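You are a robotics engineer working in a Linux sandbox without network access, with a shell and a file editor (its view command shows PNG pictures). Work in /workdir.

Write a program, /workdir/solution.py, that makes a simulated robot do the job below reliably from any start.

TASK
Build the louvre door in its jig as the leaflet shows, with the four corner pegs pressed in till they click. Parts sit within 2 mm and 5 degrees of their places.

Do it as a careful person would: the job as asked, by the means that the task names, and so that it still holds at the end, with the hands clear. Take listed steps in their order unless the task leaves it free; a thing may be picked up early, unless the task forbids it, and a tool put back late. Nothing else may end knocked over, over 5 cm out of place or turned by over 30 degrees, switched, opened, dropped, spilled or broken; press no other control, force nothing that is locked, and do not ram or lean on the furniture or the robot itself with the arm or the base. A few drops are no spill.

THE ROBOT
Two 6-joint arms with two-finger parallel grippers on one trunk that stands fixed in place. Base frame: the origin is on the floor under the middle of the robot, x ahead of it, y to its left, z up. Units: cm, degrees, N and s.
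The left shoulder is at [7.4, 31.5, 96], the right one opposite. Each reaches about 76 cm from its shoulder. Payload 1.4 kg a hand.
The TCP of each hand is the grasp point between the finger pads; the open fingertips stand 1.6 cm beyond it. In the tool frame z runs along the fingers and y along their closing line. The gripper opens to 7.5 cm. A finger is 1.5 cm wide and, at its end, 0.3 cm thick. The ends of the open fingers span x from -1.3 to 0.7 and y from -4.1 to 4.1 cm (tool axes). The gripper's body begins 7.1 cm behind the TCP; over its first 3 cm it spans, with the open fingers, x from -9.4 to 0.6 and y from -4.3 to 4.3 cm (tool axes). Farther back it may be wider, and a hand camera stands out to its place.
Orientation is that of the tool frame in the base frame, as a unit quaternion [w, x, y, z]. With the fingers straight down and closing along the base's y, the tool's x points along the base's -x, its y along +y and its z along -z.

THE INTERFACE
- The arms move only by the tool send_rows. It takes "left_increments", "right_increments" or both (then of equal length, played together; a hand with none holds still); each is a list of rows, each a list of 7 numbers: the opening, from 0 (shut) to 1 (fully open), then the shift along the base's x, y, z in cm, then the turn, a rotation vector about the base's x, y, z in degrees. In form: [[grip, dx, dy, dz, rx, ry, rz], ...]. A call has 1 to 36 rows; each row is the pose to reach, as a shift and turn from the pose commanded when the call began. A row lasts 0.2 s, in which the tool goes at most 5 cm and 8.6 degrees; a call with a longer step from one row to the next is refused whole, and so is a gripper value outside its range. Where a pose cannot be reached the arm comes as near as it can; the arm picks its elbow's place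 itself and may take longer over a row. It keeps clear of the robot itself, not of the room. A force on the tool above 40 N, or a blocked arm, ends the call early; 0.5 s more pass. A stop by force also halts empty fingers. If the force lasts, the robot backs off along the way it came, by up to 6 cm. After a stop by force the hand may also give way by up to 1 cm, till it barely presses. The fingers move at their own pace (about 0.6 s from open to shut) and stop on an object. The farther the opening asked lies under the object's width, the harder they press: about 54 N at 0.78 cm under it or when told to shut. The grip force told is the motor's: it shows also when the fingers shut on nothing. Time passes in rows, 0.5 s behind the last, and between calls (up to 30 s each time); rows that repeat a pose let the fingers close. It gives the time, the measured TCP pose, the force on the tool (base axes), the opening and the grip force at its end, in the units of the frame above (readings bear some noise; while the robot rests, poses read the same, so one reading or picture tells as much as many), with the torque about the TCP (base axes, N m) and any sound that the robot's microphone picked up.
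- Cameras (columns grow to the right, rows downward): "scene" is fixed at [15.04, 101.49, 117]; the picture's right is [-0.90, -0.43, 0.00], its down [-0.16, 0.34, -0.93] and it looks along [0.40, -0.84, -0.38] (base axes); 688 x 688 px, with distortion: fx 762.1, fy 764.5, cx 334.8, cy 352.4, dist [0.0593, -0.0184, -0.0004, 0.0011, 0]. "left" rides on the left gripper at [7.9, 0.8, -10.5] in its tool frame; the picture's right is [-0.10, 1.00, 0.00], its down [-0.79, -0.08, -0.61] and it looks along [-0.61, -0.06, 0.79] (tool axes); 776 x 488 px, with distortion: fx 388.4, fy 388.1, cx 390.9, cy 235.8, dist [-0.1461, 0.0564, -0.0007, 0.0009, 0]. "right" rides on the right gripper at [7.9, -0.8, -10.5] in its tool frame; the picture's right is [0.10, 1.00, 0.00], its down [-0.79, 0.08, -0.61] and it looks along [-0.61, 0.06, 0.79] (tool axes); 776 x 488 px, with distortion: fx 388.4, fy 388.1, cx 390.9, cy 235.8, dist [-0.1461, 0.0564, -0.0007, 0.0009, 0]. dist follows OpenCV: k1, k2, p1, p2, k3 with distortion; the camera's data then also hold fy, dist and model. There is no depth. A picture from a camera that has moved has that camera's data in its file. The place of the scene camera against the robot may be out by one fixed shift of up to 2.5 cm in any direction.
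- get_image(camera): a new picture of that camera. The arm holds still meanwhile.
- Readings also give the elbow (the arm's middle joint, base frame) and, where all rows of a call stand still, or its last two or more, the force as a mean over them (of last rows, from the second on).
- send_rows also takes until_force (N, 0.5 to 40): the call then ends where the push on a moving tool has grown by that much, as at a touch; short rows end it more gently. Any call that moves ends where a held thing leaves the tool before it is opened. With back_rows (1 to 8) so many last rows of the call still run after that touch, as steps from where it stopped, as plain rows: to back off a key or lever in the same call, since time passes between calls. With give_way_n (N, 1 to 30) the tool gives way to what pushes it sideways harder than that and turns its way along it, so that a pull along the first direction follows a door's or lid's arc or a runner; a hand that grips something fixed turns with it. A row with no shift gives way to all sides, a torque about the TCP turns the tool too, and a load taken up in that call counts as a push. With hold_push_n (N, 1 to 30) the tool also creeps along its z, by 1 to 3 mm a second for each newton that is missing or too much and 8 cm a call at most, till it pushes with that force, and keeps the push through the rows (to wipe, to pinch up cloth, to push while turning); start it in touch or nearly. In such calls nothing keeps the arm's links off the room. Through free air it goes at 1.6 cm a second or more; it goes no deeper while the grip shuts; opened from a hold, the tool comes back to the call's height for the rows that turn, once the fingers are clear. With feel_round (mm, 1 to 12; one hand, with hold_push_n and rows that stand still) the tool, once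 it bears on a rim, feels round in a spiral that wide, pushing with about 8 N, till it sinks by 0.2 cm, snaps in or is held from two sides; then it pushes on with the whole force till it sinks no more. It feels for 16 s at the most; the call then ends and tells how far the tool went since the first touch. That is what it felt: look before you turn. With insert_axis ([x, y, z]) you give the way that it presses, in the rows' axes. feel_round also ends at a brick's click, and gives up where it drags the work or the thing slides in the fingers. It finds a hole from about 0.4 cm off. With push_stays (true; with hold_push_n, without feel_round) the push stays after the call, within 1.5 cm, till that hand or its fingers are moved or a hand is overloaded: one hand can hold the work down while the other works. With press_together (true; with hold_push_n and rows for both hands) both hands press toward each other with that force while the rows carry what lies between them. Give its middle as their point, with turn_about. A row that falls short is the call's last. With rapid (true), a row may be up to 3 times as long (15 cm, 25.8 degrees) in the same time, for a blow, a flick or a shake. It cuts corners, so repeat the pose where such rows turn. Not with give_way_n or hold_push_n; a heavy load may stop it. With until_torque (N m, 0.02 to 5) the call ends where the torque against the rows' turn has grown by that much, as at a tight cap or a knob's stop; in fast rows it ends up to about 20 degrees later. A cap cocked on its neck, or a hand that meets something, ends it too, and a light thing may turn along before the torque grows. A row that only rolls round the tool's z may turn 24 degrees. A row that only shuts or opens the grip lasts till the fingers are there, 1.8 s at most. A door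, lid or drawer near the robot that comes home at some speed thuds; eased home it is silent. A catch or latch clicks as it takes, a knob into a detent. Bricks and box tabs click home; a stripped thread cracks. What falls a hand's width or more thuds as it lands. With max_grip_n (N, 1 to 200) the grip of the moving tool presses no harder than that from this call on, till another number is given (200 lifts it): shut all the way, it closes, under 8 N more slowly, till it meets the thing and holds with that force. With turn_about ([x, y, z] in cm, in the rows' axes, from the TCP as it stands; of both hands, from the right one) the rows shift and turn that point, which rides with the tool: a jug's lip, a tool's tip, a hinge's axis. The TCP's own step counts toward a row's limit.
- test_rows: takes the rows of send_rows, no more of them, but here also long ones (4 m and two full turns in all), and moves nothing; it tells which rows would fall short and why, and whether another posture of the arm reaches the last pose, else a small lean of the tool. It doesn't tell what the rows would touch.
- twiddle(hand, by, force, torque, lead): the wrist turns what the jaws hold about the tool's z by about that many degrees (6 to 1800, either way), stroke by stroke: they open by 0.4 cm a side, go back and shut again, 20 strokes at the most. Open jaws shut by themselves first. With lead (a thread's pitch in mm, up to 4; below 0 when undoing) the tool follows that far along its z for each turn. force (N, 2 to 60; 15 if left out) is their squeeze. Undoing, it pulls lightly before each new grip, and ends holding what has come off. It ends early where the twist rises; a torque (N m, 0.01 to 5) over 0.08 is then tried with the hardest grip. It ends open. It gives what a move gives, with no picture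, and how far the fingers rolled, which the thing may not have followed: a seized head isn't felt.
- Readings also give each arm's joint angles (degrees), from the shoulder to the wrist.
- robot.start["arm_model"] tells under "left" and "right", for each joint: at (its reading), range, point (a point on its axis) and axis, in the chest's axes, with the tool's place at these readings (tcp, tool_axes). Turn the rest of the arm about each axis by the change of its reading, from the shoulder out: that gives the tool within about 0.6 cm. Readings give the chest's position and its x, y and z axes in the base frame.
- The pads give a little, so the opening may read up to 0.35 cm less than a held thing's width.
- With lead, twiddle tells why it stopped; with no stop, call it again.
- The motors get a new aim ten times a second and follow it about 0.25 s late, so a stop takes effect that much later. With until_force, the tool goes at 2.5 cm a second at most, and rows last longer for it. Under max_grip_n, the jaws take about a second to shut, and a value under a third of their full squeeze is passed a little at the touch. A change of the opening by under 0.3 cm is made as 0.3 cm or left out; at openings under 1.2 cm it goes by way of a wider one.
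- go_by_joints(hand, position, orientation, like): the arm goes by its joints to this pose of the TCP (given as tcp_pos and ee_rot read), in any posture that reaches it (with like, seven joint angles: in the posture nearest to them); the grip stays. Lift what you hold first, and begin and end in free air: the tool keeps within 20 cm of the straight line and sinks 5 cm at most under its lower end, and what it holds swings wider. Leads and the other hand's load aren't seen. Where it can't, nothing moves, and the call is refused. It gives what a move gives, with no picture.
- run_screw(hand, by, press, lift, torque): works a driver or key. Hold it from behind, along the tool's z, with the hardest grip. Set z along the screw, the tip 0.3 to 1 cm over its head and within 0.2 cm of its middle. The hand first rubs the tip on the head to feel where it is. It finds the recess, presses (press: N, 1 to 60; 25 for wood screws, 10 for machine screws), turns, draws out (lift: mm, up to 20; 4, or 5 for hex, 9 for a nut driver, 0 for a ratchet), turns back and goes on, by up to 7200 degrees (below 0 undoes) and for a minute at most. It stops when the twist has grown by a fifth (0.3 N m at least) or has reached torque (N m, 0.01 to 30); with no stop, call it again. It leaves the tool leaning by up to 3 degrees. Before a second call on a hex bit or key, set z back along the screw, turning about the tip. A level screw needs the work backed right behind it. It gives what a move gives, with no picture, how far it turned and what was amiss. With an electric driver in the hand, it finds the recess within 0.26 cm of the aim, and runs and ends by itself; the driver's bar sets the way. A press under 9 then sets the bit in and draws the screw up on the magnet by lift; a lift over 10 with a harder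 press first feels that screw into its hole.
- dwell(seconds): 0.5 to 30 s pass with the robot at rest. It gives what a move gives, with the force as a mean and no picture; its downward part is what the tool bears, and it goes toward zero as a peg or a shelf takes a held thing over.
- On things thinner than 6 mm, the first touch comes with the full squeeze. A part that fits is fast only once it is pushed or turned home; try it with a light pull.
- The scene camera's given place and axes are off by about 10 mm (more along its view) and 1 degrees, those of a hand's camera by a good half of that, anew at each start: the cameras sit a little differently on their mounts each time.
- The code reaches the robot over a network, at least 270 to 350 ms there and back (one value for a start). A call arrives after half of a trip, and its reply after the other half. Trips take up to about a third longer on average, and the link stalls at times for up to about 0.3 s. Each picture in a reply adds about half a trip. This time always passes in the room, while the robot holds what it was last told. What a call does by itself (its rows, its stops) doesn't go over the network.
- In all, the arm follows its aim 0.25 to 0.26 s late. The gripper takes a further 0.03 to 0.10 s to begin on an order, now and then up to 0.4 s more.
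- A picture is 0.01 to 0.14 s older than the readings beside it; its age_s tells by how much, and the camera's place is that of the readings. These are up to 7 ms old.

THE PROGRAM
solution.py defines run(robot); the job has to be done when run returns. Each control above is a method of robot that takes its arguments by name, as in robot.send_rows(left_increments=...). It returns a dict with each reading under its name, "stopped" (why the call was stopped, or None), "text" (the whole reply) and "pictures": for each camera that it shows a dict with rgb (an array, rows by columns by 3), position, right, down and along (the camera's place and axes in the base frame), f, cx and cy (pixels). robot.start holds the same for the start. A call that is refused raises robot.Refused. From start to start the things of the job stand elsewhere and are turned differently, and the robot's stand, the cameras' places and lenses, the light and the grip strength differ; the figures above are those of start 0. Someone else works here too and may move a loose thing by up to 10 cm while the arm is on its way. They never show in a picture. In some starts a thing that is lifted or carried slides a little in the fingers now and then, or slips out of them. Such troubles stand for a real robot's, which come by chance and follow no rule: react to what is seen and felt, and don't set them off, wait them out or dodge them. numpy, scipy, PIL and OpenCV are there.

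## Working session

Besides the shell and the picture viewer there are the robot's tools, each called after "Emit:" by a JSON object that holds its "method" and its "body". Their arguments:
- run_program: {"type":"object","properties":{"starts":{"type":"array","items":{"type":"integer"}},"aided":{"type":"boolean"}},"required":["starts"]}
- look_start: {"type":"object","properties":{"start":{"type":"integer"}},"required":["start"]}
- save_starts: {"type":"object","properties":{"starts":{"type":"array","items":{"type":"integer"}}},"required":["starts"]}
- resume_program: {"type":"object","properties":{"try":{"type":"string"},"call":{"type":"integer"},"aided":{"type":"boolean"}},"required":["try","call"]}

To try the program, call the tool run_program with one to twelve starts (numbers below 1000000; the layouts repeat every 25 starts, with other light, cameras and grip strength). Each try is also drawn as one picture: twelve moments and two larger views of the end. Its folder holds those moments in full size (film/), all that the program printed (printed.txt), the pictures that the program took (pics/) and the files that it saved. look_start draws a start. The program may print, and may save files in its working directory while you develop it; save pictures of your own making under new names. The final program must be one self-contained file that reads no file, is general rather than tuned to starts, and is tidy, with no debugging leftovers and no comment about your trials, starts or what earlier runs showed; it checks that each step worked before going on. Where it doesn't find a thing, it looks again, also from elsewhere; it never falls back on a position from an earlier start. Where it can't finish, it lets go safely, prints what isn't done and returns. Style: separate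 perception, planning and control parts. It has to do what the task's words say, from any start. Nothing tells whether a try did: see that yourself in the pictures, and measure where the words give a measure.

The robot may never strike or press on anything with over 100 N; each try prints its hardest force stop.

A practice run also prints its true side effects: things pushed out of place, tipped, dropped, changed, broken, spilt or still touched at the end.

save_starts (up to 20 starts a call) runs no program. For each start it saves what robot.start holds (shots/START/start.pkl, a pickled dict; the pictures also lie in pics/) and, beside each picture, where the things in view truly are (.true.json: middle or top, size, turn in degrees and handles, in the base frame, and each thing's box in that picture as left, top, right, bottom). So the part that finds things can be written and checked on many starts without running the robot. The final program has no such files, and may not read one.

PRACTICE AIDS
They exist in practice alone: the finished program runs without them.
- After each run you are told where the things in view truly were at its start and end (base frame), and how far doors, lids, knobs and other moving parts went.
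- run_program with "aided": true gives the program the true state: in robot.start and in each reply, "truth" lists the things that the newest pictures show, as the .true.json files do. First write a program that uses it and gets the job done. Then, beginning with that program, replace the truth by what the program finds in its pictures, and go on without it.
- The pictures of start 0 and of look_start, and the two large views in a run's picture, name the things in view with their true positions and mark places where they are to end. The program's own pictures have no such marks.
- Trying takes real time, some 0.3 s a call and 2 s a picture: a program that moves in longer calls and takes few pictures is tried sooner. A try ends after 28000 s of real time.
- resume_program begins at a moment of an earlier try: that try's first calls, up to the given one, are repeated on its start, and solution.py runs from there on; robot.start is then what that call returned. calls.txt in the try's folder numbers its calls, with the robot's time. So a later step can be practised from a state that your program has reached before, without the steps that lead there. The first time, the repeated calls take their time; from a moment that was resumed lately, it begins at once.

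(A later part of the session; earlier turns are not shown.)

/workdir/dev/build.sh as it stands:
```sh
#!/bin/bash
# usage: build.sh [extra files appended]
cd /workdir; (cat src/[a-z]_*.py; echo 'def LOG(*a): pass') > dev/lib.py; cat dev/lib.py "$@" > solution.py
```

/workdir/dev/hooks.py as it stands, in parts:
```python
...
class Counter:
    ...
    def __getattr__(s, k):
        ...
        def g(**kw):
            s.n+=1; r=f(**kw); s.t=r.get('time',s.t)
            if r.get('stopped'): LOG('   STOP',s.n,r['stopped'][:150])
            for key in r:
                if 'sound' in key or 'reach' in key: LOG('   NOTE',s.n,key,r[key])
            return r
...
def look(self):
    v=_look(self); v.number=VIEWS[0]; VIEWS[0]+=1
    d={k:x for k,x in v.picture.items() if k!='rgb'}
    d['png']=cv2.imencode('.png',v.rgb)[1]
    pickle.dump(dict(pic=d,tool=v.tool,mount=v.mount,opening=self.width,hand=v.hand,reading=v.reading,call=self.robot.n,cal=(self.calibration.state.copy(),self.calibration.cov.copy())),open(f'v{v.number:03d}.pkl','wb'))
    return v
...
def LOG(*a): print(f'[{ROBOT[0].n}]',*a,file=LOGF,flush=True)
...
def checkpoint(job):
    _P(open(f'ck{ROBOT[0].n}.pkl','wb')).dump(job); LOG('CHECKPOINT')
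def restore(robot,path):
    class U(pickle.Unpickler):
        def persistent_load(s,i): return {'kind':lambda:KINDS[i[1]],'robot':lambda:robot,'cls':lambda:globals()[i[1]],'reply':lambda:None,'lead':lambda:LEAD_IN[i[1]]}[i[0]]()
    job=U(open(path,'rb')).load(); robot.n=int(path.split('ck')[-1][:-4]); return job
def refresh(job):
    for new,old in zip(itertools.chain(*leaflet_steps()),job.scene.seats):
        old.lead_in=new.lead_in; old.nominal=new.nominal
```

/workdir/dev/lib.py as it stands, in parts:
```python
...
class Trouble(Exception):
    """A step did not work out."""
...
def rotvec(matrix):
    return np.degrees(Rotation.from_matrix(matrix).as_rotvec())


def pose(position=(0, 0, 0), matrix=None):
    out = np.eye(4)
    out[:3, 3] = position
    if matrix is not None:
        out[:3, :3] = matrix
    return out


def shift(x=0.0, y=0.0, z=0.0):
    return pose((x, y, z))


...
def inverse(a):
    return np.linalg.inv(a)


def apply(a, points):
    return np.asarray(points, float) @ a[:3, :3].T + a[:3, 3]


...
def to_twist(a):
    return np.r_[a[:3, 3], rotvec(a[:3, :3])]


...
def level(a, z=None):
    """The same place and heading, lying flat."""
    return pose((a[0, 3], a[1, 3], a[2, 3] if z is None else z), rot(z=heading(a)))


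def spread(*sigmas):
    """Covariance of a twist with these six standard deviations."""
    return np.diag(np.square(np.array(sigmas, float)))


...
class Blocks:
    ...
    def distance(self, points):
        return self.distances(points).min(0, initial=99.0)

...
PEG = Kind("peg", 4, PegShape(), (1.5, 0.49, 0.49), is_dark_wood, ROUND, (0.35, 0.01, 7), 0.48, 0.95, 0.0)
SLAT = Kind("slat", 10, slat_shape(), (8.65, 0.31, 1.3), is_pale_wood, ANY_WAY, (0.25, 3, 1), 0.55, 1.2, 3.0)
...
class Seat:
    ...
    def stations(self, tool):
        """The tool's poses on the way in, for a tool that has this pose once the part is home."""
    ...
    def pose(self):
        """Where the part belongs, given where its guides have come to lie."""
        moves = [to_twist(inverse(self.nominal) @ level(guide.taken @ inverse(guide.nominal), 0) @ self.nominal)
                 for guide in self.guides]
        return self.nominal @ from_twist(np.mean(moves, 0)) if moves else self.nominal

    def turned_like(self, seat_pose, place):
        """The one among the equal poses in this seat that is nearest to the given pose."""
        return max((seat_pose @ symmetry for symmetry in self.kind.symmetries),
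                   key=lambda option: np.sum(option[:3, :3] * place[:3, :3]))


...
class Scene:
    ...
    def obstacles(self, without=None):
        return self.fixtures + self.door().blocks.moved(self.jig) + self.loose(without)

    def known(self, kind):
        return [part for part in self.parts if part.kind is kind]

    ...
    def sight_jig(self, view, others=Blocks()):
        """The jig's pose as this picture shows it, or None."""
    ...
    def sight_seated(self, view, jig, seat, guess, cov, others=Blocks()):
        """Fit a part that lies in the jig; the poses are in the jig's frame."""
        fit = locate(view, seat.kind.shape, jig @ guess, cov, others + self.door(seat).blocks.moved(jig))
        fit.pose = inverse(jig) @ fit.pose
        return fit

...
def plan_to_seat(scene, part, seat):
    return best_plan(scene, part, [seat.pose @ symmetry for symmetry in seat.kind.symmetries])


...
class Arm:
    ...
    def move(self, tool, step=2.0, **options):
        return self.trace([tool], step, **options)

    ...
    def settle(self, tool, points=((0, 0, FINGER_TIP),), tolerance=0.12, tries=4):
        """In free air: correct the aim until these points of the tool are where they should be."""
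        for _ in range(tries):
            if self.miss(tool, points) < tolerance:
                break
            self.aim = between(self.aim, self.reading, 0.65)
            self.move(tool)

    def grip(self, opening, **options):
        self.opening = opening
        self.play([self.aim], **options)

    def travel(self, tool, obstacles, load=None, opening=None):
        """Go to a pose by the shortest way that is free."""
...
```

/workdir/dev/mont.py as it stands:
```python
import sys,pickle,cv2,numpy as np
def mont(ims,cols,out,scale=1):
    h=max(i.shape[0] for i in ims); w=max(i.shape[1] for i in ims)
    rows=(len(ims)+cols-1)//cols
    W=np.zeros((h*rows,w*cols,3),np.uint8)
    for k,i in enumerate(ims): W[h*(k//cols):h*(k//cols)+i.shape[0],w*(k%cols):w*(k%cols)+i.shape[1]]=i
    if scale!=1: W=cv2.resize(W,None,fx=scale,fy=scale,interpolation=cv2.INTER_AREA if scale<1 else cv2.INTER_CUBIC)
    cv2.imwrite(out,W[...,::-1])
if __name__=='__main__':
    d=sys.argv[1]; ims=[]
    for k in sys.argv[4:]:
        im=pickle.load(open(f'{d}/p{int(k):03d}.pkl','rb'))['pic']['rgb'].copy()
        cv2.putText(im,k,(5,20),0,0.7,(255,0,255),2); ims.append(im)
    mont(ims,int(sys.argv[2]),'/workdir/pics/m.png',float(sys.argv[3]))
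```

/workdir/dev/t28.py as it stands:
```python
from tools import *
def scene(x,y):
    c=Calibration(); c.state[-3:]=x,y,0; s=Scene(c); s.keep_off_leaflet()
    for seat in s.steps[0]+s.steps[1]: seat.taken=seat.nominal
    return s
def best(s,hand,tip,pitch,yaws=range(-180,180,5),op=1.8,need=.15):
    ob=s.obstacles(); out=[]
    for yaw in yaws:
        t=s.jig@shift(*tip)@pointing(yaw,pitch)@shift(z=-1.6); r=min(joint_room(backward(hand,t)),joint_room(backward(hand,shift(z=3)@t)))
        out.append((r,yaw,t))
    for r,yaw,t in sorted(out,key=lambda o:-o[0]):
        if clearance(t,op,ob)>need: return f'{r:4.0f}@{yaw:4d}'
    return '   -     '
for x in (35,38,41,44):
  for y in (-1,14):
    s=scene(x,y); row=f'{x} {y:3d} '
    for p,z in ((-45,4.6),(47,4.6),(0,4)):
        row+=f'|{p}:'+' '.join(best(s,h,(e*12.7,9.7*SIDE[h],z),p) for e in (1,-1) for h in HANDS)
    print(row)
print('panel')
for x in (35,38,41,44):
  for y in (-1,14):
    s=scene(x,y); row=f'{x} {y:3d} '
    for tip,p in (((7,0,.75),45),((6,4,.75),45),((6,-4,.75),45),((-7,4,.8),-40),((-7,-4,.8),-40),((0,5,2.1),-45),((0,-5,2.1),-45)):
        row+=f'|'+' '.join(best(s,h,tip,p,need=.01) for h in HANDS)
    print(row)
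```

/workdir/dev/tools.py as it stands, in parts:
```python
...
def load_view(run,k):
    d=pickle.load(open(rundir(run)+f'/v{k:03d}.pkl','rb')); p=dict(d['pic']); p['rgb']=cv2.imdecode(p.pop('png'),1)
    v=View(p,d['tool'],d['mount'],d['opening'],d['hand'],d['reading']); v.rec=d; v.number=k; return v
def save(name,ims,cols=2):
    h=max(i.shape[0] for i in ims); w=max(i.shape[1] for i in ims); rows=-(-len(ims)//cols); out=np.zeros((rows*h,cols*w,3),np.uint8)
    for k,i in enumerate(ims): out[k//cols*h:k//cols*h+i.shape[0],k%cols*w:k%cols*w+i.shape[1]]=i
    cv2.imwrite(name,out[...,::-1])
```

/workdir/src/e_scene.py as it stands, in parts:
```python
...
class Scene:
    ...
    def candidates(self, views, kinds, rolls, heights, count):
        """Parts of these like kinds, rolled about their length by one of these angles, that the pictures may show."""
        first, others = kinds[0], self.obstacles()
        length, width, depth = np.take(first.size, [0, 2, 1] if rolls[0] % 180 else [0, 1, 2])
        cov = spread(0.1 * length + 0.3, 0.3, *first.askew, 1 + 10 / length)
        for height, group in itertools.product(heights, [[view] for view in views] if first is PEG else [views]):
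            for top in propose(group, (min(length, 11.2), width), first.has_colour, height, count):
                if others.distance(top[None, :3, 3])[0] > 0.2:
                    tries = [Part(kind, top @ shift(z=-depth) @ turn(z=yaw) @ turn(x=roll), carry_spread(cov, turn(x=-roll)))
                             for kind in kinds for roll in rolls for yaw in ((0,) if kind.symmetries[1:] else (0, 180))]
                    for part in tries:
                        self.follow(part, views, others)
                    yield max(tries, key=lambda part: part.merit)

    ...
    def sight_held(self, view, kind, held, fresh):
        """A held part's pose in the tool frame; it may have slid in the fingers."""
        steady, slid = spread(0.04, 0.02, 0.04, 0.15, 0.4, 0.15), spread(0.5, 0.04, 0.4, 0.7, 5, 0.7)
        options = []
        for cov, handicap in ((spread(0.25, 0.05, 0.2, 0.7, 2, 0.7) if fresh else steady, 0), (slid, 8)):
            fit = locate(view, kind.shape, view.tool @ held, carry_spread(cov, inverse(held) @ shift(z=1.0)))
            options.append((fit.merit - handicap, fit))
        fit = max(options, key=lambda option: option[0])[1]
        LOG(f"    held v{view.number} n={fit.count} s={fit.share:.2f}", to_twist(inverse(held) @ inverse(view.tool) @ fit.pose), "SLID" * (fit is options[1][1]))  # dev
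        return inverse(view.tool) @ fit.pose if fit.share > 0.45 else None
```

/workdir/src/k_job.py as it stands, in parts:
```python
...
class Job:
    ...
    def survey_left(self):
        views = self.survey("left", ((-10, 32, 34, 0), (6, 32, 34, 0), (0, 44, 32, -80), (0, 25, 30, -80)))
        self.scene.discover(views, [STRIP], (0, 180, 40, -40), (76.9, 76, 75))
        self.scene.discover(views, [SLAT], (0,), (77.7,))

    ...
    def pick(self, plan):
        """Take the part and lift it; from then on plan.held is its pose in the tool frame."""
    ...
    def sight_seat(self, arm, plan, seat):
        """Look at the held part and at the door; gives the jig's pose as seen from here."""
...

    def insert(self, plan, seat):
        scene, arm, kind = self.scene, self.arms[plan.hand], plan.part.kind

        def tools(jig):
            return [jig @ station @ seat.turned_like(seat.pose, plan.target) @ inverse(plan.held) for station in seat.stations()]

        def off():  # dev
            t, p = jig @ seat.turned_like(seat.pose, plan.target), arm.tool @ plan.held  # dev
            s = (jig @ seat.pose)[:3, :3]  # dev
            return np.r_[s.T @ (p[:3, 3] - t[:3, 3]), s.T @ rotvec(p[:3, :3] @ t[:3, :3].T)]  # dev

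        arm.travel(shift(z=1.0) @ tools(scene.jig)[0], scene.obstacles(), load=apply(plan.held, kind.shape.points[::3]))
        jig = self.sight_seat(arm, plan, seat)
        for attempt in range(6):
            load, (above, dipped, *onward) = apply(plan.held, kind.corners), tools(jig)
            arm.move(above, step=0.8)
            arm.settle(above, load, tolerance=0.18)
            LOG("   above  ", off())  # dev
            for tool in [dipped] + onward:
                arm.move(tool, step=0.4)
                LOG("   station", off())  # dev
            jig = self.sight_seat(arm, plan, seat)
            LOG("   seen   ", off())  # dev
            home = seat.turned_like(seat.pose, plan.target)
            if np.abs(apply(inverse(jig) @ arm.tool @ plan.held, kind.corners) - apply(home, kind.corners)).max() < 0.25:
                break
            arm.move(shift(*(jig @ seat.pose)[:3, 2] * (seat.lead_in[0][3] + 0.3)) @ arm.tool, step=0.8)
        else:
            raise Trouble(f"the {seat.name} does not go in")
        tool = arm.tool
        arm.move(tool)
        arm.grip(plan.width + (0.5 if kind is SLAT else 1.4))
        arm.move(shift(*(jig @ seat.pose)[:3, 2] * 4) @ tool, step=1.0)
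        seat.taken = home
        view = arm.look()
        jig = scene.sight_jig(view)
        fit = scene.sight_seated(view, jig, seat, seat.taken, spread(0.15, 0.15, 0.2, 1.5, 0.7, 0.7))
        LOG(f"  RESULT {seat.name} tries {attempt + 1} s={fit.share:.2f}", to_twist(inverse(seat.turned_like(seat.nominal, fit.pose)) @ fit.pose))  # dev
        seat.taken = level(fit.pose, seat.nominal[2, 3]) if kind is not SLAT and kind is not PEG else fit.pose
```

View /workdir/shots/20/pics/000_scene.png

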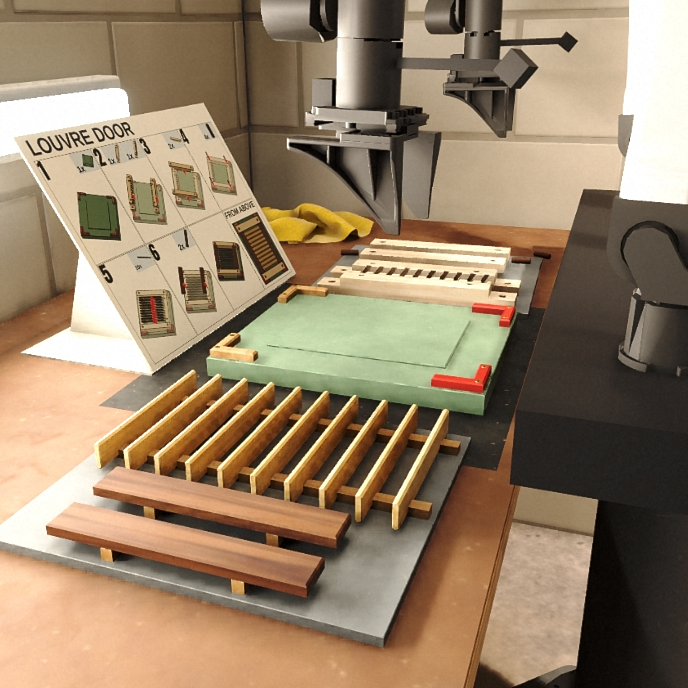

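```bash
cd /workdir && python3 - <<'E'
import re
p='src/k_job.py'; s=open(p).read()
i=s.index('    def insert(self')
s=s[:i]+'''    def insert(self, plan, seat):
        scene, arm, kind = self.scene, self.arms[plan.hand], plan.part.kind

        def home():
            return seat.turned_like(seat.pose, plan.target)

        def tools(jig):
            return jig @ seat.stations(home() @ inverse(plan.held))

        def off():  # dev
            t, p = jig @ home(), arm.tool @ plan.held  # dev
            s = (jig @ seat.pose)[:3, :3]  # dev
            return np.r_[s.T @ (p[:3, 3] - t[:3, 3]), s.T @ rotvec(p[:3, :3] @ t[:3, :3].T)]  # dev

        arm.travel(shift(z=1.0) @ tools(scene.jig)[0], scene.obstacles(), load=apply(plan.held, kind.shape.points[::3]))
        for attempt in range(6):
            jig = self.sight_seat(arm, plan, seat)
            load, (above, *onward) = apply(plan.held, kind.corners), tools(jig)
            arm.move(above, step=0.8)
            arm.settle(above, load, tolerance=0.15)
            LOG("   above  ", off())  # dev
            for tool in onward:
                arm.move(tool, step=0.4)
                LOG("   station", off())  # dev
            if np.abs(apply(inverse(jig) @ arm.tool @ plan.held, kind.corners) - apply(home(), kind.corners)).max() < 0.4:
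                break
            arm.look()  # dev
            arm.move(above, step=0.8)
        else:
            raise Trouble(f"the {seat.name} does not go in")
        tool = arm.tool
        arm.move(tool)
        arm.grip(plan.width + (0.6 if kind is SLAT else 1.4))
        arm.move(shift(*(jig @ seat.pose)[:3, 2] * 4) @ tool, step=1.0)
        seat.taken = home()
        view = arm.look()
        jig = scene.sight_jig(view)
        fit = scene.sight_seated(view, jig, seat, seat.taken, spread(0.15, 0.15, 0.3, 1.5, 1.5, 0.7))
        LOG(f"  RESULT {seat.name} tries {attempt + 1} s={fit.share:.2f}", to_twist(inverse(seat.turned_like(seat.nominal, fit.pose)) @ fit.pose))  # dev
        seat.taken = level(fit.pose, seat.nominal[2, 3]) if kind is not SLAT and kind is not PEG else fit.pose
'''
open(p,'w').write(s)
p='dev/hooks.py'; s=open(p).read()
s=s.replace("if 'sound' in key or 'reach' in key","if 'heard' in key or 'reach' in key")
open(p,'w').write(s)
E
cat > dev/x7.py <<'E'
def run(robot):
    robot=Counter(robot); job=restore(robot,'/workdir/runs/013_start20/ck185.pkl'); sc=job.scene; refresh(job)
    job.survey_left(); checkpoint(job)
    for seat in sc.steps[3][:3]:
        plan=min(filter(None,(plan_to_seat(sc,p,seat) for p in sc.known(seat.kind))),key=lambda p:p.cost)
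        LOG('==',seat.name,plan.hand,round(plan.cost,1),round(plan.opening,1),plan.part.pose[:3,3],plan.held[:3,3],plan.held[:3,0])
        job.pick(plan); job.insert(plan,seat); checkpoint(job)
E
dev/build.sh dev/hooks.py dev/x7.py
```

```text
(no output)
```

Emit:
{"method": "resume_program", "body": {"try": "013_start20", "call": 185, "aided": true}}

```text
start 20: the program ran to its end; ended at 460 s after 73 calls; force stops 0; side effects: none; picture: runs/020_start20/film.png
truly, at the start (base frame, cm): louvre jig middle [37.5, 9.0, 75.8], turned -90.0 degrees; left slotted stile middle [37.0, -11.1, 76.3], turned -88.0 degrees; lapped rail middle [37.4, -24.1, 76.3], turned 2.0 degrees; cover strip middle [38.7, 54.8, 76.0], turned -91.0 degrees; right slotted stile middle [37.2, -17.5, 76.3], turned -88.0 degrees; lapped rail middle [37.6, -30.5, 76.3], turned 2.0 degrees; cover strip middle [38.6, 49.0, 76.0], turned -91.0 degrees; louvre slat middle [24.3, 37.4, 76.4], turned -91.0 degrees; louvre slat middle [27.4, 37.3, 76.4], turned -91.0 degrees; louvre slat middle [30.5, 37.3, 76.4], turned -91.0 degrees; louvre slat middle [33.6, 37.2, 76.4], turned -91.0 degrees; louvre slat middle [36.7, 37.1, 76.4], turned -91.0 degrees; louvre slat middle [39.8, 37.0, 76.4], turned -91.0 degrees; louvre slat middle [42.9, 37.0, 76.4], turned -91.0 degrees; louvre slat middle [46.0, 36.9, 76.4], turned -91.0 degrees; louvre slat middle [49.1, 36.8, 76.4], turned -91.0 degrees
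truly, at the end (base frame, cm): louvre jig middle [37.5, 9.0, 75.8], turned -90.0 degrees; left slotted stile middle [37.5, 18.7, 78.0], turned -90.0 degrees; lapped rail middle [50.2, 9.0, 78.0], turned 90.0 degrees; cover strip middle [38.7, 54.8, 76.0], turned -91.0 degrees; right slotted stile middle [37.5, -0.7, 78.0], turned -90.0 degrees; lapped rail middle [24.8, 9.0, 78.0], turned 90.0 degrees; cover strip middle [38.5, 49.0, 76.0], turned -91.0 degrees; louvre slat middle [24.3, 37.4, 76.4], turned -91.0 degrees; louvre slat middle [27.4, 37.3, 76.4], turned -91.0 degrees; louvre slat middle [30.5, 37.3, 76.4], turned -91.0 degrees; louvre slat middle [42.5, 9.0, 78.2], turned -90.0 degrees; louvre slat middle [46.5, 8.9, 78.2], turned 90.0 degrees; louvre slat middle [39.8, 37.0, 76.4], turned -91.0 degrees; louvre slat middle [44.5, 8.9, 78.2], turned -90.0 degrees; louvre slat middle [46.0, 36.9, 76.4], turned -91.0 degrees; louvre slat middle [49.1, 36.8, 76.4], turned -91.0 degrees
```

```bash
cd /workdir && cat runs/020_start20/log.txt | cut -c1-150
```

```text
[193]   found cover strip [38.98 55.05 76.47] yaw 178 tilt 1 share 0.86
[193]   found cover strip [38.86 49.22 76.44] yaw 178 tilt 1 share 0.81
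[193]   found slat [36.87 37.34 76.46] yaw 88 tilt 0 share 0.77
[193]   found slat [39.96 37.25 76.46] yaw 88 tilt 0 share 0.74
[193]   found slat [49.29 36.99 76.47] yaw 88 tilt 0 share 0.79
[193]   found slat [43.08 37.18 76.47] yaw 88 tilt 0 share 0.76
[193]   found slat [46.23 37.04 76.41] yaw 88 tilt 0 share 0.78
[193]   found slat [33.75 37.35 76.43] yaw 88 tilt 2 share 0.74
[193]   found slat [24.47 37.74 76.36] yaw 88 tilt 0 share 0.72
[193]   found slat [44.42 22.69 76.2 ] yaw -0 tilt 2 share 0.69
[193]   found slat [52.45 36.92 76.47] yaw 88 tilt 1 share 0.74
[193]   found slat [30.66 37.56 76.4 ] yaw 88 tilt 1 share 0.66
[193] CHECKPOINT
[193] == slat 1 left 0.0 2.0 [36.87 37.34 76.46] [-3.   0.   1.5] [-1.    0.   -0.09]
[196]     part v4 n=97 s=0.95 [-0.01 -0.04 -0.01 -0.02  0.08  0.15]
[200]     at grip [-0.    0.01 -0.07  0.08 -0.13 -0.44]
[201]     width 0.50
[203]     held v5 n=27 s=0.87 [-0.03  0.01 -0.06  0.25  0.17  0.19] 
[206]     held v6 n=21 s=0.68 [-0.    0.01 -0.   -0.02 -0.02 -0.02] 
[206]     door v6 n=111 s=0.98 [-0.27  0.04  0.07 -0.01  0.   -0.14]
[208]    above   [-0.17  0.09  3.94  0.07  4.06  0.02]
[209]    station [-0.24 -0.09  2.66 -0.06  4.09 -0.15]
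[210]    station [ 0.22 -0.18  2.76 -0.07  4.69  0.04]
[211]    station [ 0.03 -0.13  1.7  -0.1   1.06  0.09]
[212]    station [-0.15 -0.17  1.02  0.02  0.31  0.1 ]
[213]    station [ 0.   -0.2  -0.14 -0.39 -0.    0.17]
[217]     door v7 n=156 s=0.86 [-0.13 -0.    0.11  0.1   0.23 -0.1 ]
[217]   RESULT slat 1 tries 1 s=0.96 [-0.06 -0.05  0.15 -0.61 -0.43  0.17]
[217] CHECKPOINT
[217] == slat 2 left 0.2 2.0 [43.08 37.18 76.47] [-3.   0.   1.5] [ 1.   -0.    0.09]
[219]     part v8 n=91 s=0.89 [ 0.06  0.    0.01  0.04 -0.04  0.14]
[221]     at grip [-0.06 -0.06 -0.06  0.09 -0.17  0.17]
[222]     width 0.50
[224]     held v9 n=18 s=0.60 [-0.27 -0.01  0.02 -0.    0.09 -0.1 ] 
[226]     held v10 n=17 s=0.57 [0.   0.   0.   0.01 0.02 0.01] 
[226]     door v10 n=178 s=0.94 [-0.11  0.   -0.01  0.08  0.12  0.05]
[228]    above   [-0.16  0.09  4.    0.09  3.99 -0.03]
[229]    station [-0.25 -0.15  2.89 -0.48  4.18  0.02]
[230]    station [ 0.22 -0.23  2.77 -0.58  4.81  0.39]
[231]    station [ 0.15 -0.15  1.68 -0.33  1.19  0.19]
[232]    station [-0.05 -0.07  0.97 -0.45  0.26 -0.11]
[233]    station [-0.01 -0.15 -0.02 -0.09 -0.26 -0.01]
[237]     door v11 n=185 s=0.85 [-0.05  0.03  0.05  0.16  0.32 -0.04]
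[237]   RESULT slat 2 tries 1 s=0.93 [ 0.07  0.04  0.02  0.28 -0.02  0.01]
[237] CHECKPOINT
[237] == slat 3 left 0.0 2.0 [33.75 37.35 76.43] [-3.   0.   1.5] [ 1.   -0.    0.09]
[239]     part v12 n=68 s=0.68 [ 0.06  0.01  0.09 -0.18 -0.09  0.1 ]
[242]     at grip [-0.06 -0.07 -0.03 -0.1   0.08 -0.09]
[243]     width 0.50
[245]     held v13 n=20 s=0.67 [-0.14 -0.01 -0.    0.23  0.31 -0.09] 
[247]     held v14 n=28 s=0.88 [ 0.34 -0.   -0.18  0.29 -3.01 -0.03] SLID
[247]     door v14 n=237 s=0.89 [-0.03  0.03  0.02  0.07  0.06 -0.04]
[249]    above   [-0.27  0.05  3.92 -0.11  4.17  0.16]
[250]    station [-0.25  0.12  2.72  0.07  4.    0.11]
[251]    station [ 0.02 -0.26  2.79 -0.46  4.93  0.24]
[252]    station [ 0.32 -0.09  1.7   0.02  0.51 -0.04]
[253]    station [ 0.2  -0.09  1.06  0.01 -0.56 -0.13]
[254]    station [ 0.33 -0.16 -0.   -0.16 -1.29 -0.01]
[258]     door v15 n=280 s=0.88 [ 0.02  0.04  0.07  0.32  0.02 -0.06]
[258]   RESULT slat 3 tries 1 s=0.96 [0.08 0.02 0.19 0.61 0.35 0.15]
[258] CHECKPOINT
```

```bash
cd /workdir/dev && cat > t29.py <<'E'
from tools import *
run=int(sys.argv[1]); ks=list(map(int,sys.argv[2:]))
save('/tmp/a.png',[load_view(run,k).rgb for k in ks],2)
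E
python3 t29.py 20 12 13 14 15
```

```text
(no output)
```

View /tmp/a.png

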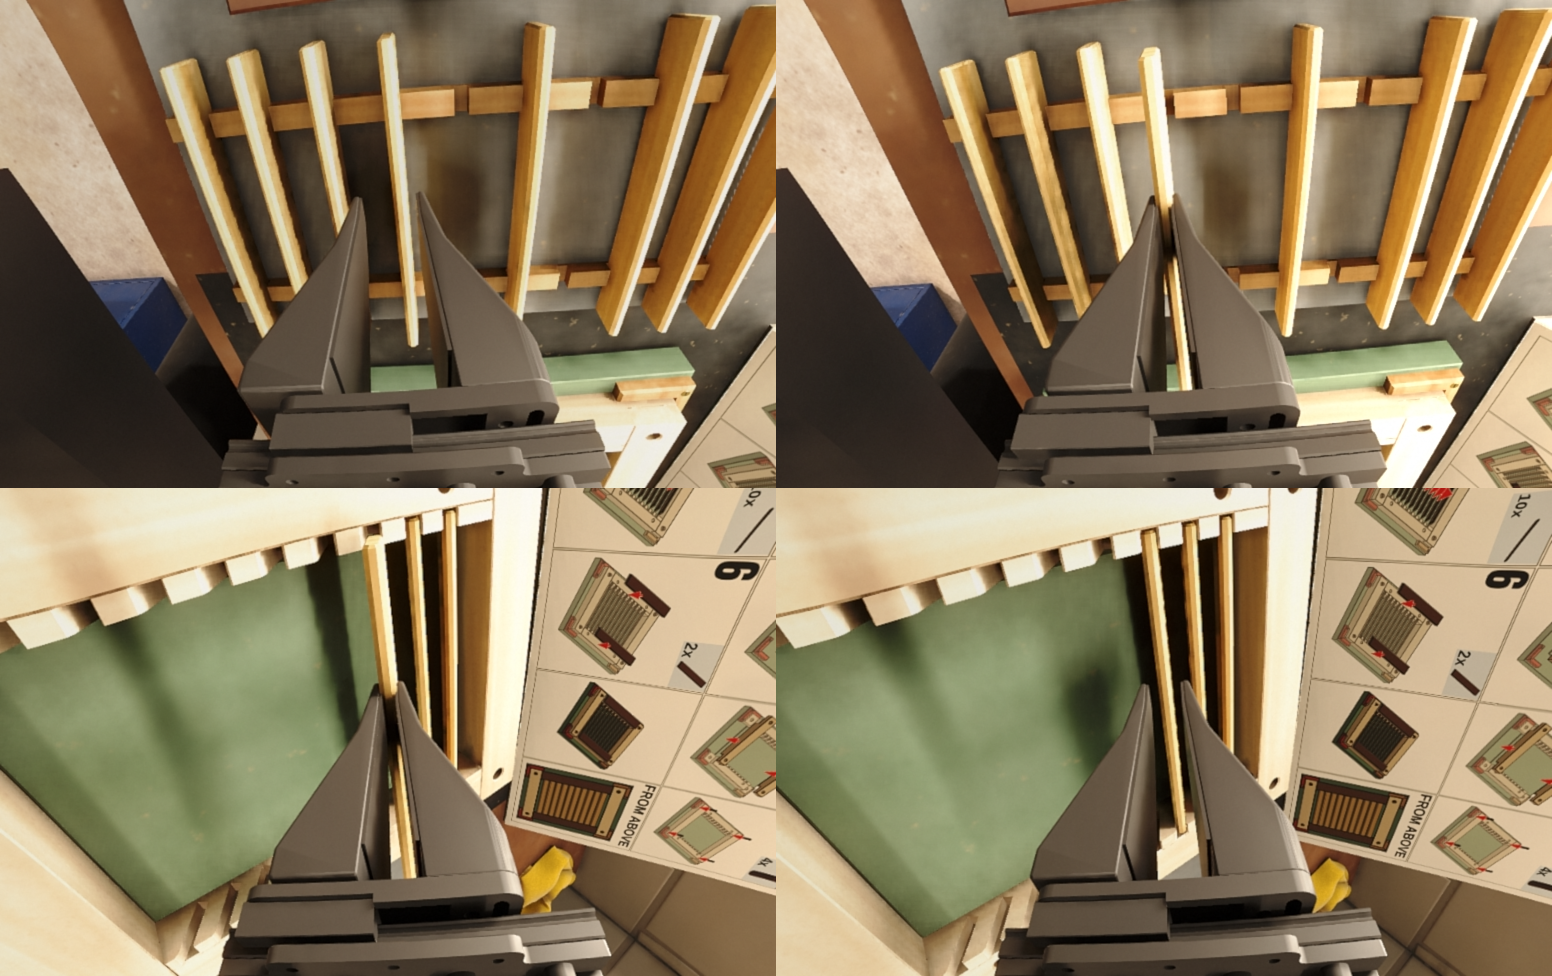

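```bash
cd /workdir && cat > dev/x7.py <<'E'
def run(robot):
    robot=Counter(robot); job=restore(robot,'/workdir/runs/020_start20/ck258.pkl'); sc=job.scene; refresh(job)
    sc.parts=[p for p in sc.parts if p.kind is not SLAT or p.pose[1,3]>30]
    job.survey_left()
    for seat in sc.steps[3][3:]+sc.steps[4]:
        plan=min(filter(None,(plan_to_seat(sc,p,seat) for p in sc.known(seat.kind))),key=lambda p:p.cost)
        LOG('==',seat.name,plan.hand,round(plan.cost,1),round(plan.opening,1),plan.part.pose[:3,3],plan.held[:3,3],plan.held[:3,0])
        job.pick(plan); job.insert(plan,seat); checkpoint(job)
E
python3 - <<'E'
p='/workdir/src/e_scene.py'; s=open(p).read()
s=s.replace("if others.distance(top[None, :3, 3])[0] > 0.2:","if others.distance(top[None, :3, 3])[0] > 0.2 + 0.6 * (first is SLAT):")
s=s.replace("else steady, 0), (slid, 8)):","else steady, 0), (slid, 14)):")
open(p,'w').write(s)
E
dev/build.sh dev/hooks.py dev/x7.py
```

```text
(no output)
```

Emit:
{"method": "resume_program", "body": {"try": "020_start20", "call": 258, "aided": true}}

```text
start 20: the program crashed; ended at 725 s after 147 calls; force stops 0; side effects: none; picture: runs/021_start20/film.png
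truly, at the start (base frame, cm): louvre jig middle [37.5, 9.0, 75.8], turned -90.0 degrees; left slotted stile middle [37.0, -11.1, 76.3], turned -88.0 degrees; lapped rail middle [37.4, -24.1, 76.3], turned 2.0 degrees; cover strip middle [38.7, 54.8, 76.0], turned -91.0 degrees; right slotted stile middle [37.2, -17.5, 76.3], turned -88.0 degrees; lapped rail middle [37.6, -30.5, 76.3], turned 2.0 degrees; cover strip middle [38.6, 49.0, 76.0], turned -91.0 degrees; louvre slat middle [24.3, 37.4, 76.4], turned -91.0 degrees; louvre slat middle [27.4, 37.3, 76.4], turned -91.0 degrees; louvre slat middle [30.5, 37.3, 76.4], turned -91.0 degrees; louvre slat middle [33.6, 37.2, 76.4], turned -91.0 degrees; louvre slat middle [36.7, 37.1, 76.4], turned -91.0 degrees; louvre slat middle [39.8, 37.0, 76.4], turned -91.0 degrees; louvre slat middle [42.9, 37.0, 76.4], turned -91.0 degrees; louvre slat middle [46.0, 36.9, 76.4], turned -91.0 degrees; louvre slat middle [49.1, 36.8, 76.4], turned -91.0 degrees
truly, at the end (base frame, cm): louvre jig middle [37.5, 9.0, 75.8], turned -90.0 degrees; left slotted stile middle [37.5, 18.7, 78.0], turned -90.0 degrees; lapped rail middle [50.2, 9.0, 78.0], turned 90.0 degrees; cover strip middle [38.7, 54.7, 76.0], turned -91.0 degrees; right slotted stile middle [37.5, -0.7, 78.0], turned -90.0 degrees; lapped rail middle [24.8, 9.0, 78.0], turned 90.0 degrees; cover strip middle [38.6, 48.9, 76.0], turned -91.0 degrees; louvre slat middle [32.5, 8.9, 78.2], turned 90.0 degrees; louvre slat middle [27.5, 37.3, 76.4], turned -91.0 degrees; louvre slat middle [30.5, 9.0, 78.2], turned -90.0 degrees; louvre slat middle [42.5, 9.0, 78.2], turned -90.0 degrees; louvre slat middle [46.5, 8.9, 78.2], turned 90.0 degrees; louvre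 slat middle [36.5, 8.9, 78.2], turned 90.0 degrees; louvre slat middle [44.5, 8.9, 78.2], turned -90.0 degrees; louvre slat middle [40.5, 9.0, 78.2], turned 90.0 degrees; louvre slat middle [34.5, 9.0, 78.2], turned 90.0 degrees
Traceback (most recent call last):
  File "solution.py", line 1580, in run
    plan=min(filter(None,(plan_to_seat(sc,p,seat) for p in sc.known(seat.kind))),key=lambda p:p.cost)
ValueError: min() iterable argument is empty
```

```bash
cd /workdir && grep -v "station\|above\|at grip\|width\|door v\|CHECK" runs/021_start20/log.txt | cut -c1-130; tail -3 runs/021_start20/printed.txt
```

```text
[266] == slat 4 left 0.1 2.0 [46.23 37.04 76.41] [-3.   0.   1.5] [-1.    0.   -0.09]
[269]     part v4 n=85 s=0.83 [ 0.04 -0.05  0.   -0.02 -0.    0.15]
[277]     held v5 n=24 s=0.77 [-0.08  0.01 -0.03 -0.1   0.29  0.11] 
[280]     held v6 n=17 s=0.55 [-0.01  0.01 -0.   -0.    0.01 -0.02] 
[290]   RESULT slat 4 tries 1 s=0.96 [-0.07 -0.01  0.11 -0.7  -0.19  0.14]
[290] == slat 5 left 0.0 2.0 [52.45 36.92 76.47] [-3.   0.   1.5] [-1.   -0.   -0.09]
[293]     part v8 n=82 s=0.80 [-0.   -0.02  0.02 -0.06  0.02  0.13]
[298]     held v9 n=18 s=0.60 [-0.19 -0.01 -0.01  0.04 -0.11 -0.02] 
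[301]     held v10 n=19 s=0.61 [-0.01  0.01 -0.   -0.01  0.01 -0.02] 
[311]   RESULT slat 5 tries 1 s=0.96 [-0.07 -0.    0.07 -0.69  0.17  0.1 ]
[311] == slat 6 left 0.0 2.0 [39.96 37.25 76.46] [-3.   0.   1.5] [-1.    0.   -0.09]
[314]     part v12 n=95 s=0.93 [ 0.05 -0.06 -0.   -0.07  0.01  0.09]
[319]     held v13 n=24 s=0.77 [-0.08 -0.   -0.03 -0.33 -0.01  0.14] 
[322]     held v14 n=16 s=0.52 [-0.    0.01 -0.    0.02 -0.01 -0.04] 
[334]   RESULT slat 6 tries 1 s=0.95 [-0.04  0.02  0.27 -0.65 -0.72  0.16]
[334] == slat 7 left 0.0 2.0 [49.29 36.99 76.47] [-3.   0.   1.5] [-1.   -0.   -0.09]
[337]     part v16 n=85 s=0.83 [ 0.04 -0.12  0.04 -0.13 -0.04  0.09]
[346]     held v17 n=26 s=0.84 [-0.03 -0.   -0.03 -0.06  0.19  0.12] 
[349]     held v18 n=21 s=0.68 [-0.01  0.01 -0.01  0.01  0.07 -0.02] 
[360]   RESULT slat 7 tries 1 s=0.97 [-0.05  0.03  0.07 -0.66 -0.05  0.11]
[360] == slat 8 left 0.0 2.0 [24.47 37.74 76.36] [-3.  -0.   1.5] [-1.    0.   -0.09]
[363]     part v20 n=96 s=0.94 [-0.03 -0.07  0.06 -0.15 -0.06  0.21]
[369]     held v21 n=27 s=0.87 [-0.06 -0.    0.06 -0.79 -2.02  0.23] 
[372]     held v22 n=15 s=0.50 [ 0.01  0.01  0.    0.02 -0.03 -0.04] 
[384]   RESULT slat 8 tries 1 s=0.98 [ 0.11  0.05  0.26 -0.45 -0.32  0.14]
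[384] == slat 9 left 0.0 2.0 [30.66 37.56 76.4 ] [-3.  -0.   1.5] [ 1.   -0.    0.09]
[386]     part v24 n=79 s=0.77 [ 0.03  0.    0.05 -0.06  0.01  0.19]
[392]     held v25 n=18 s=0.60 [-0.13 -0.01  0.01  0.09  0.17  0.04] 
[394]     held v26 n=14 s=0.47 [ 0.   -0.    0.   -0.01 -0.01 -0.  ] 
[405]   RESULT slat 9 tries 1 s=0.95 [-0.16 -0.06  0.14  0.57 -0.6   0.11]
  File "solution.py", line 1580, in run
    plan=min(filter(None,(plan_to_seat(sc,p,seat) for p in sc.known(seat.kind))),key=lambda p:p.cost)
ValueError: min() iterable argument is empty
```

```bash
cd /workdir && cat runs/019_start20/log.txt | cut -c1-200; grep -n "station\|above\|seen" runs/018_start20/log.txt | cut -c1-120
```

```text
[248]     door v0 n=334 s=0.87 [-0.04  0.09  0.03  0.27  0.04  0.2 ]
[248] peg 29 0.6904761904761905 [-12.75  -9.7    2.89]
[251] 4 [0.01 0.2  4.42] [ 0.22 -0.4   0.03] [0.5, -0.1, 3.1] [('stopped', None), ('time', 440.4)]
[252] 3 [0.   0.27 4.08] [ 0.22 -0.56  0.03] [0.1, -1.0, 8.1] [('stopped', None), ('time', 441.8)]
[253] 2 [0.02 0.32 3.89] [ 0.3  -0.64  0.02] [-1.9, -1.9, 13.0] [('stopped', None), ('time', 443.2)]
[254] 1 [-0.    0.3   3.42] [ 0.33 -0.48  0.18] [-2.6, -3.4, 19.4] [('stopped', None), ('time', 444.7), ('heard', 'snap')]
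[255] 0 [0.04 0.27 3.34] [ 0.34 -0.49  0.35] [-2.2, -3.9, 24.3] [('stopped', None), ('time', 446.1)]
[256] -1 [-0.02  0.31  3.29] [ 0.35 -0.49  0.34] [-3.0, -5.0, 30.3] [('stopped', None), ('time', 447.6)]
[257] -2 [-0.08  0.2   2.89] [ 0.14 -0.09  0.61] [-3.4, -6.7, 34.0] [('stopped', None), ('time', 449.0)]
[258]    STOP 258 stopped in row 3 (right hand): the force on the tool passed its limit at 42 N (the readings are from after the stop); the commanded pose is now the me
[258] -3 [-0.46 -0.47  3.77] [-0.38  1.43  1.07] [0.2, 0.4, 0.2] [('stopped', 'stopped in row 3 (right hand): the force on the tool passed its limit at 42 N (the readings are from after the stop); the
[259]    STOP 259 stopped in row 13 (right hand): the force on the tool passed its limit at 42 N (the readings are from after the stop); the commanded pose is now the m
[259] -4 [-0.08 -0.04  3.61] [0.23 0.39 1.42] [1.4, 1.3, 0.7] [('stopped', 'stopped in row 13 (right hand): the force on the tool passed its limit at 42 N (the readings are from after the stop); the c
[261]     door v1 n=322 s=0.85 [-0.05  0.16  0.09  0.25  0.01 -0.05]
[261] peg 24 0.6666666666666666 [-12.72  -9.71   1.92]
[263] CHECKPOINT
19:[227] above [  0.42   0.19   0.71 -17.21  -9.95]
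21:[229] station [  0.46   0.11   0.01 -17.41  -9.69]
22:[231] station [ -0.1   -0.06  -0.19 -17.13 -10.05]
23:[233] station [-0.11  0.01 -0.5  -9.03 -5.7 ]
24:[235] station [-0.12 -0.03 -0.84 -0.41 -0.18]
25:[237] station [-0.04  0.05 -0.89  0.08 -0.04]
28:[239] seen [-0.02 -0.05 -0.93 -0.15  0.07]
```

```bash
cd /workdir/dev && python3 t28.py | cut -c1-130 | head -8
```

```text
35  -1 |-45:  28@-135   29@ -85   44@  55   42@ -55|47:  49@ -25   50@  15   33@-115   29@ 115|0:  21@  75   24@ -75   42@  30   4
35  14 |-45:  35@-115   18@ -75   34@  80   39@ -40|47:  49@  30   39@  40   17@ -80   47@ 115|0:  30@  85   -2@ -85   32@ -20   3
38  -1 |-45:  25@  85   25@ -85   45@  60   43@ -65|47:  45@ -25   46@  25   37@-110   32@ 105|0:  15@  80   17@ -80   42@  35   4
38  14 |-45:  31@ 100   12@ 155   37@  85   38@ -45|47:  49@  10   35@  40   23@ -80   47@ 110|0:  25@  90   -5@ -85   39@ -20   3
41  -1 |-45:  20@-135   22@ -90   44@  65   44@ -70|47:  41@ -25   42@  20   40@-105   36@ 105|0:   8@  90   10@ -90   40@  40   4
41  14 |-45:  26@ 100    9@ 155   41@-120   36@ -50|47:  47@ -10   31@  35   27@ -80   50@ 100|0:  19@  95   -5@ -90   43@  30   3
44  -1 |-45:  15@  90   18@ 135   42@  65   44@ -70|47:  37@ -25   38@  20   42@-100   41@ 100|0:  -5@-145   -4@-105   39@  45   4
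44  14 |-45:  22@ 105    4@ 155   43@-120   33@ -55|47:  43@  -5   26@  35   32@  50   49@  90|0:  11@-115   -5@ -90   43@  70   2
```

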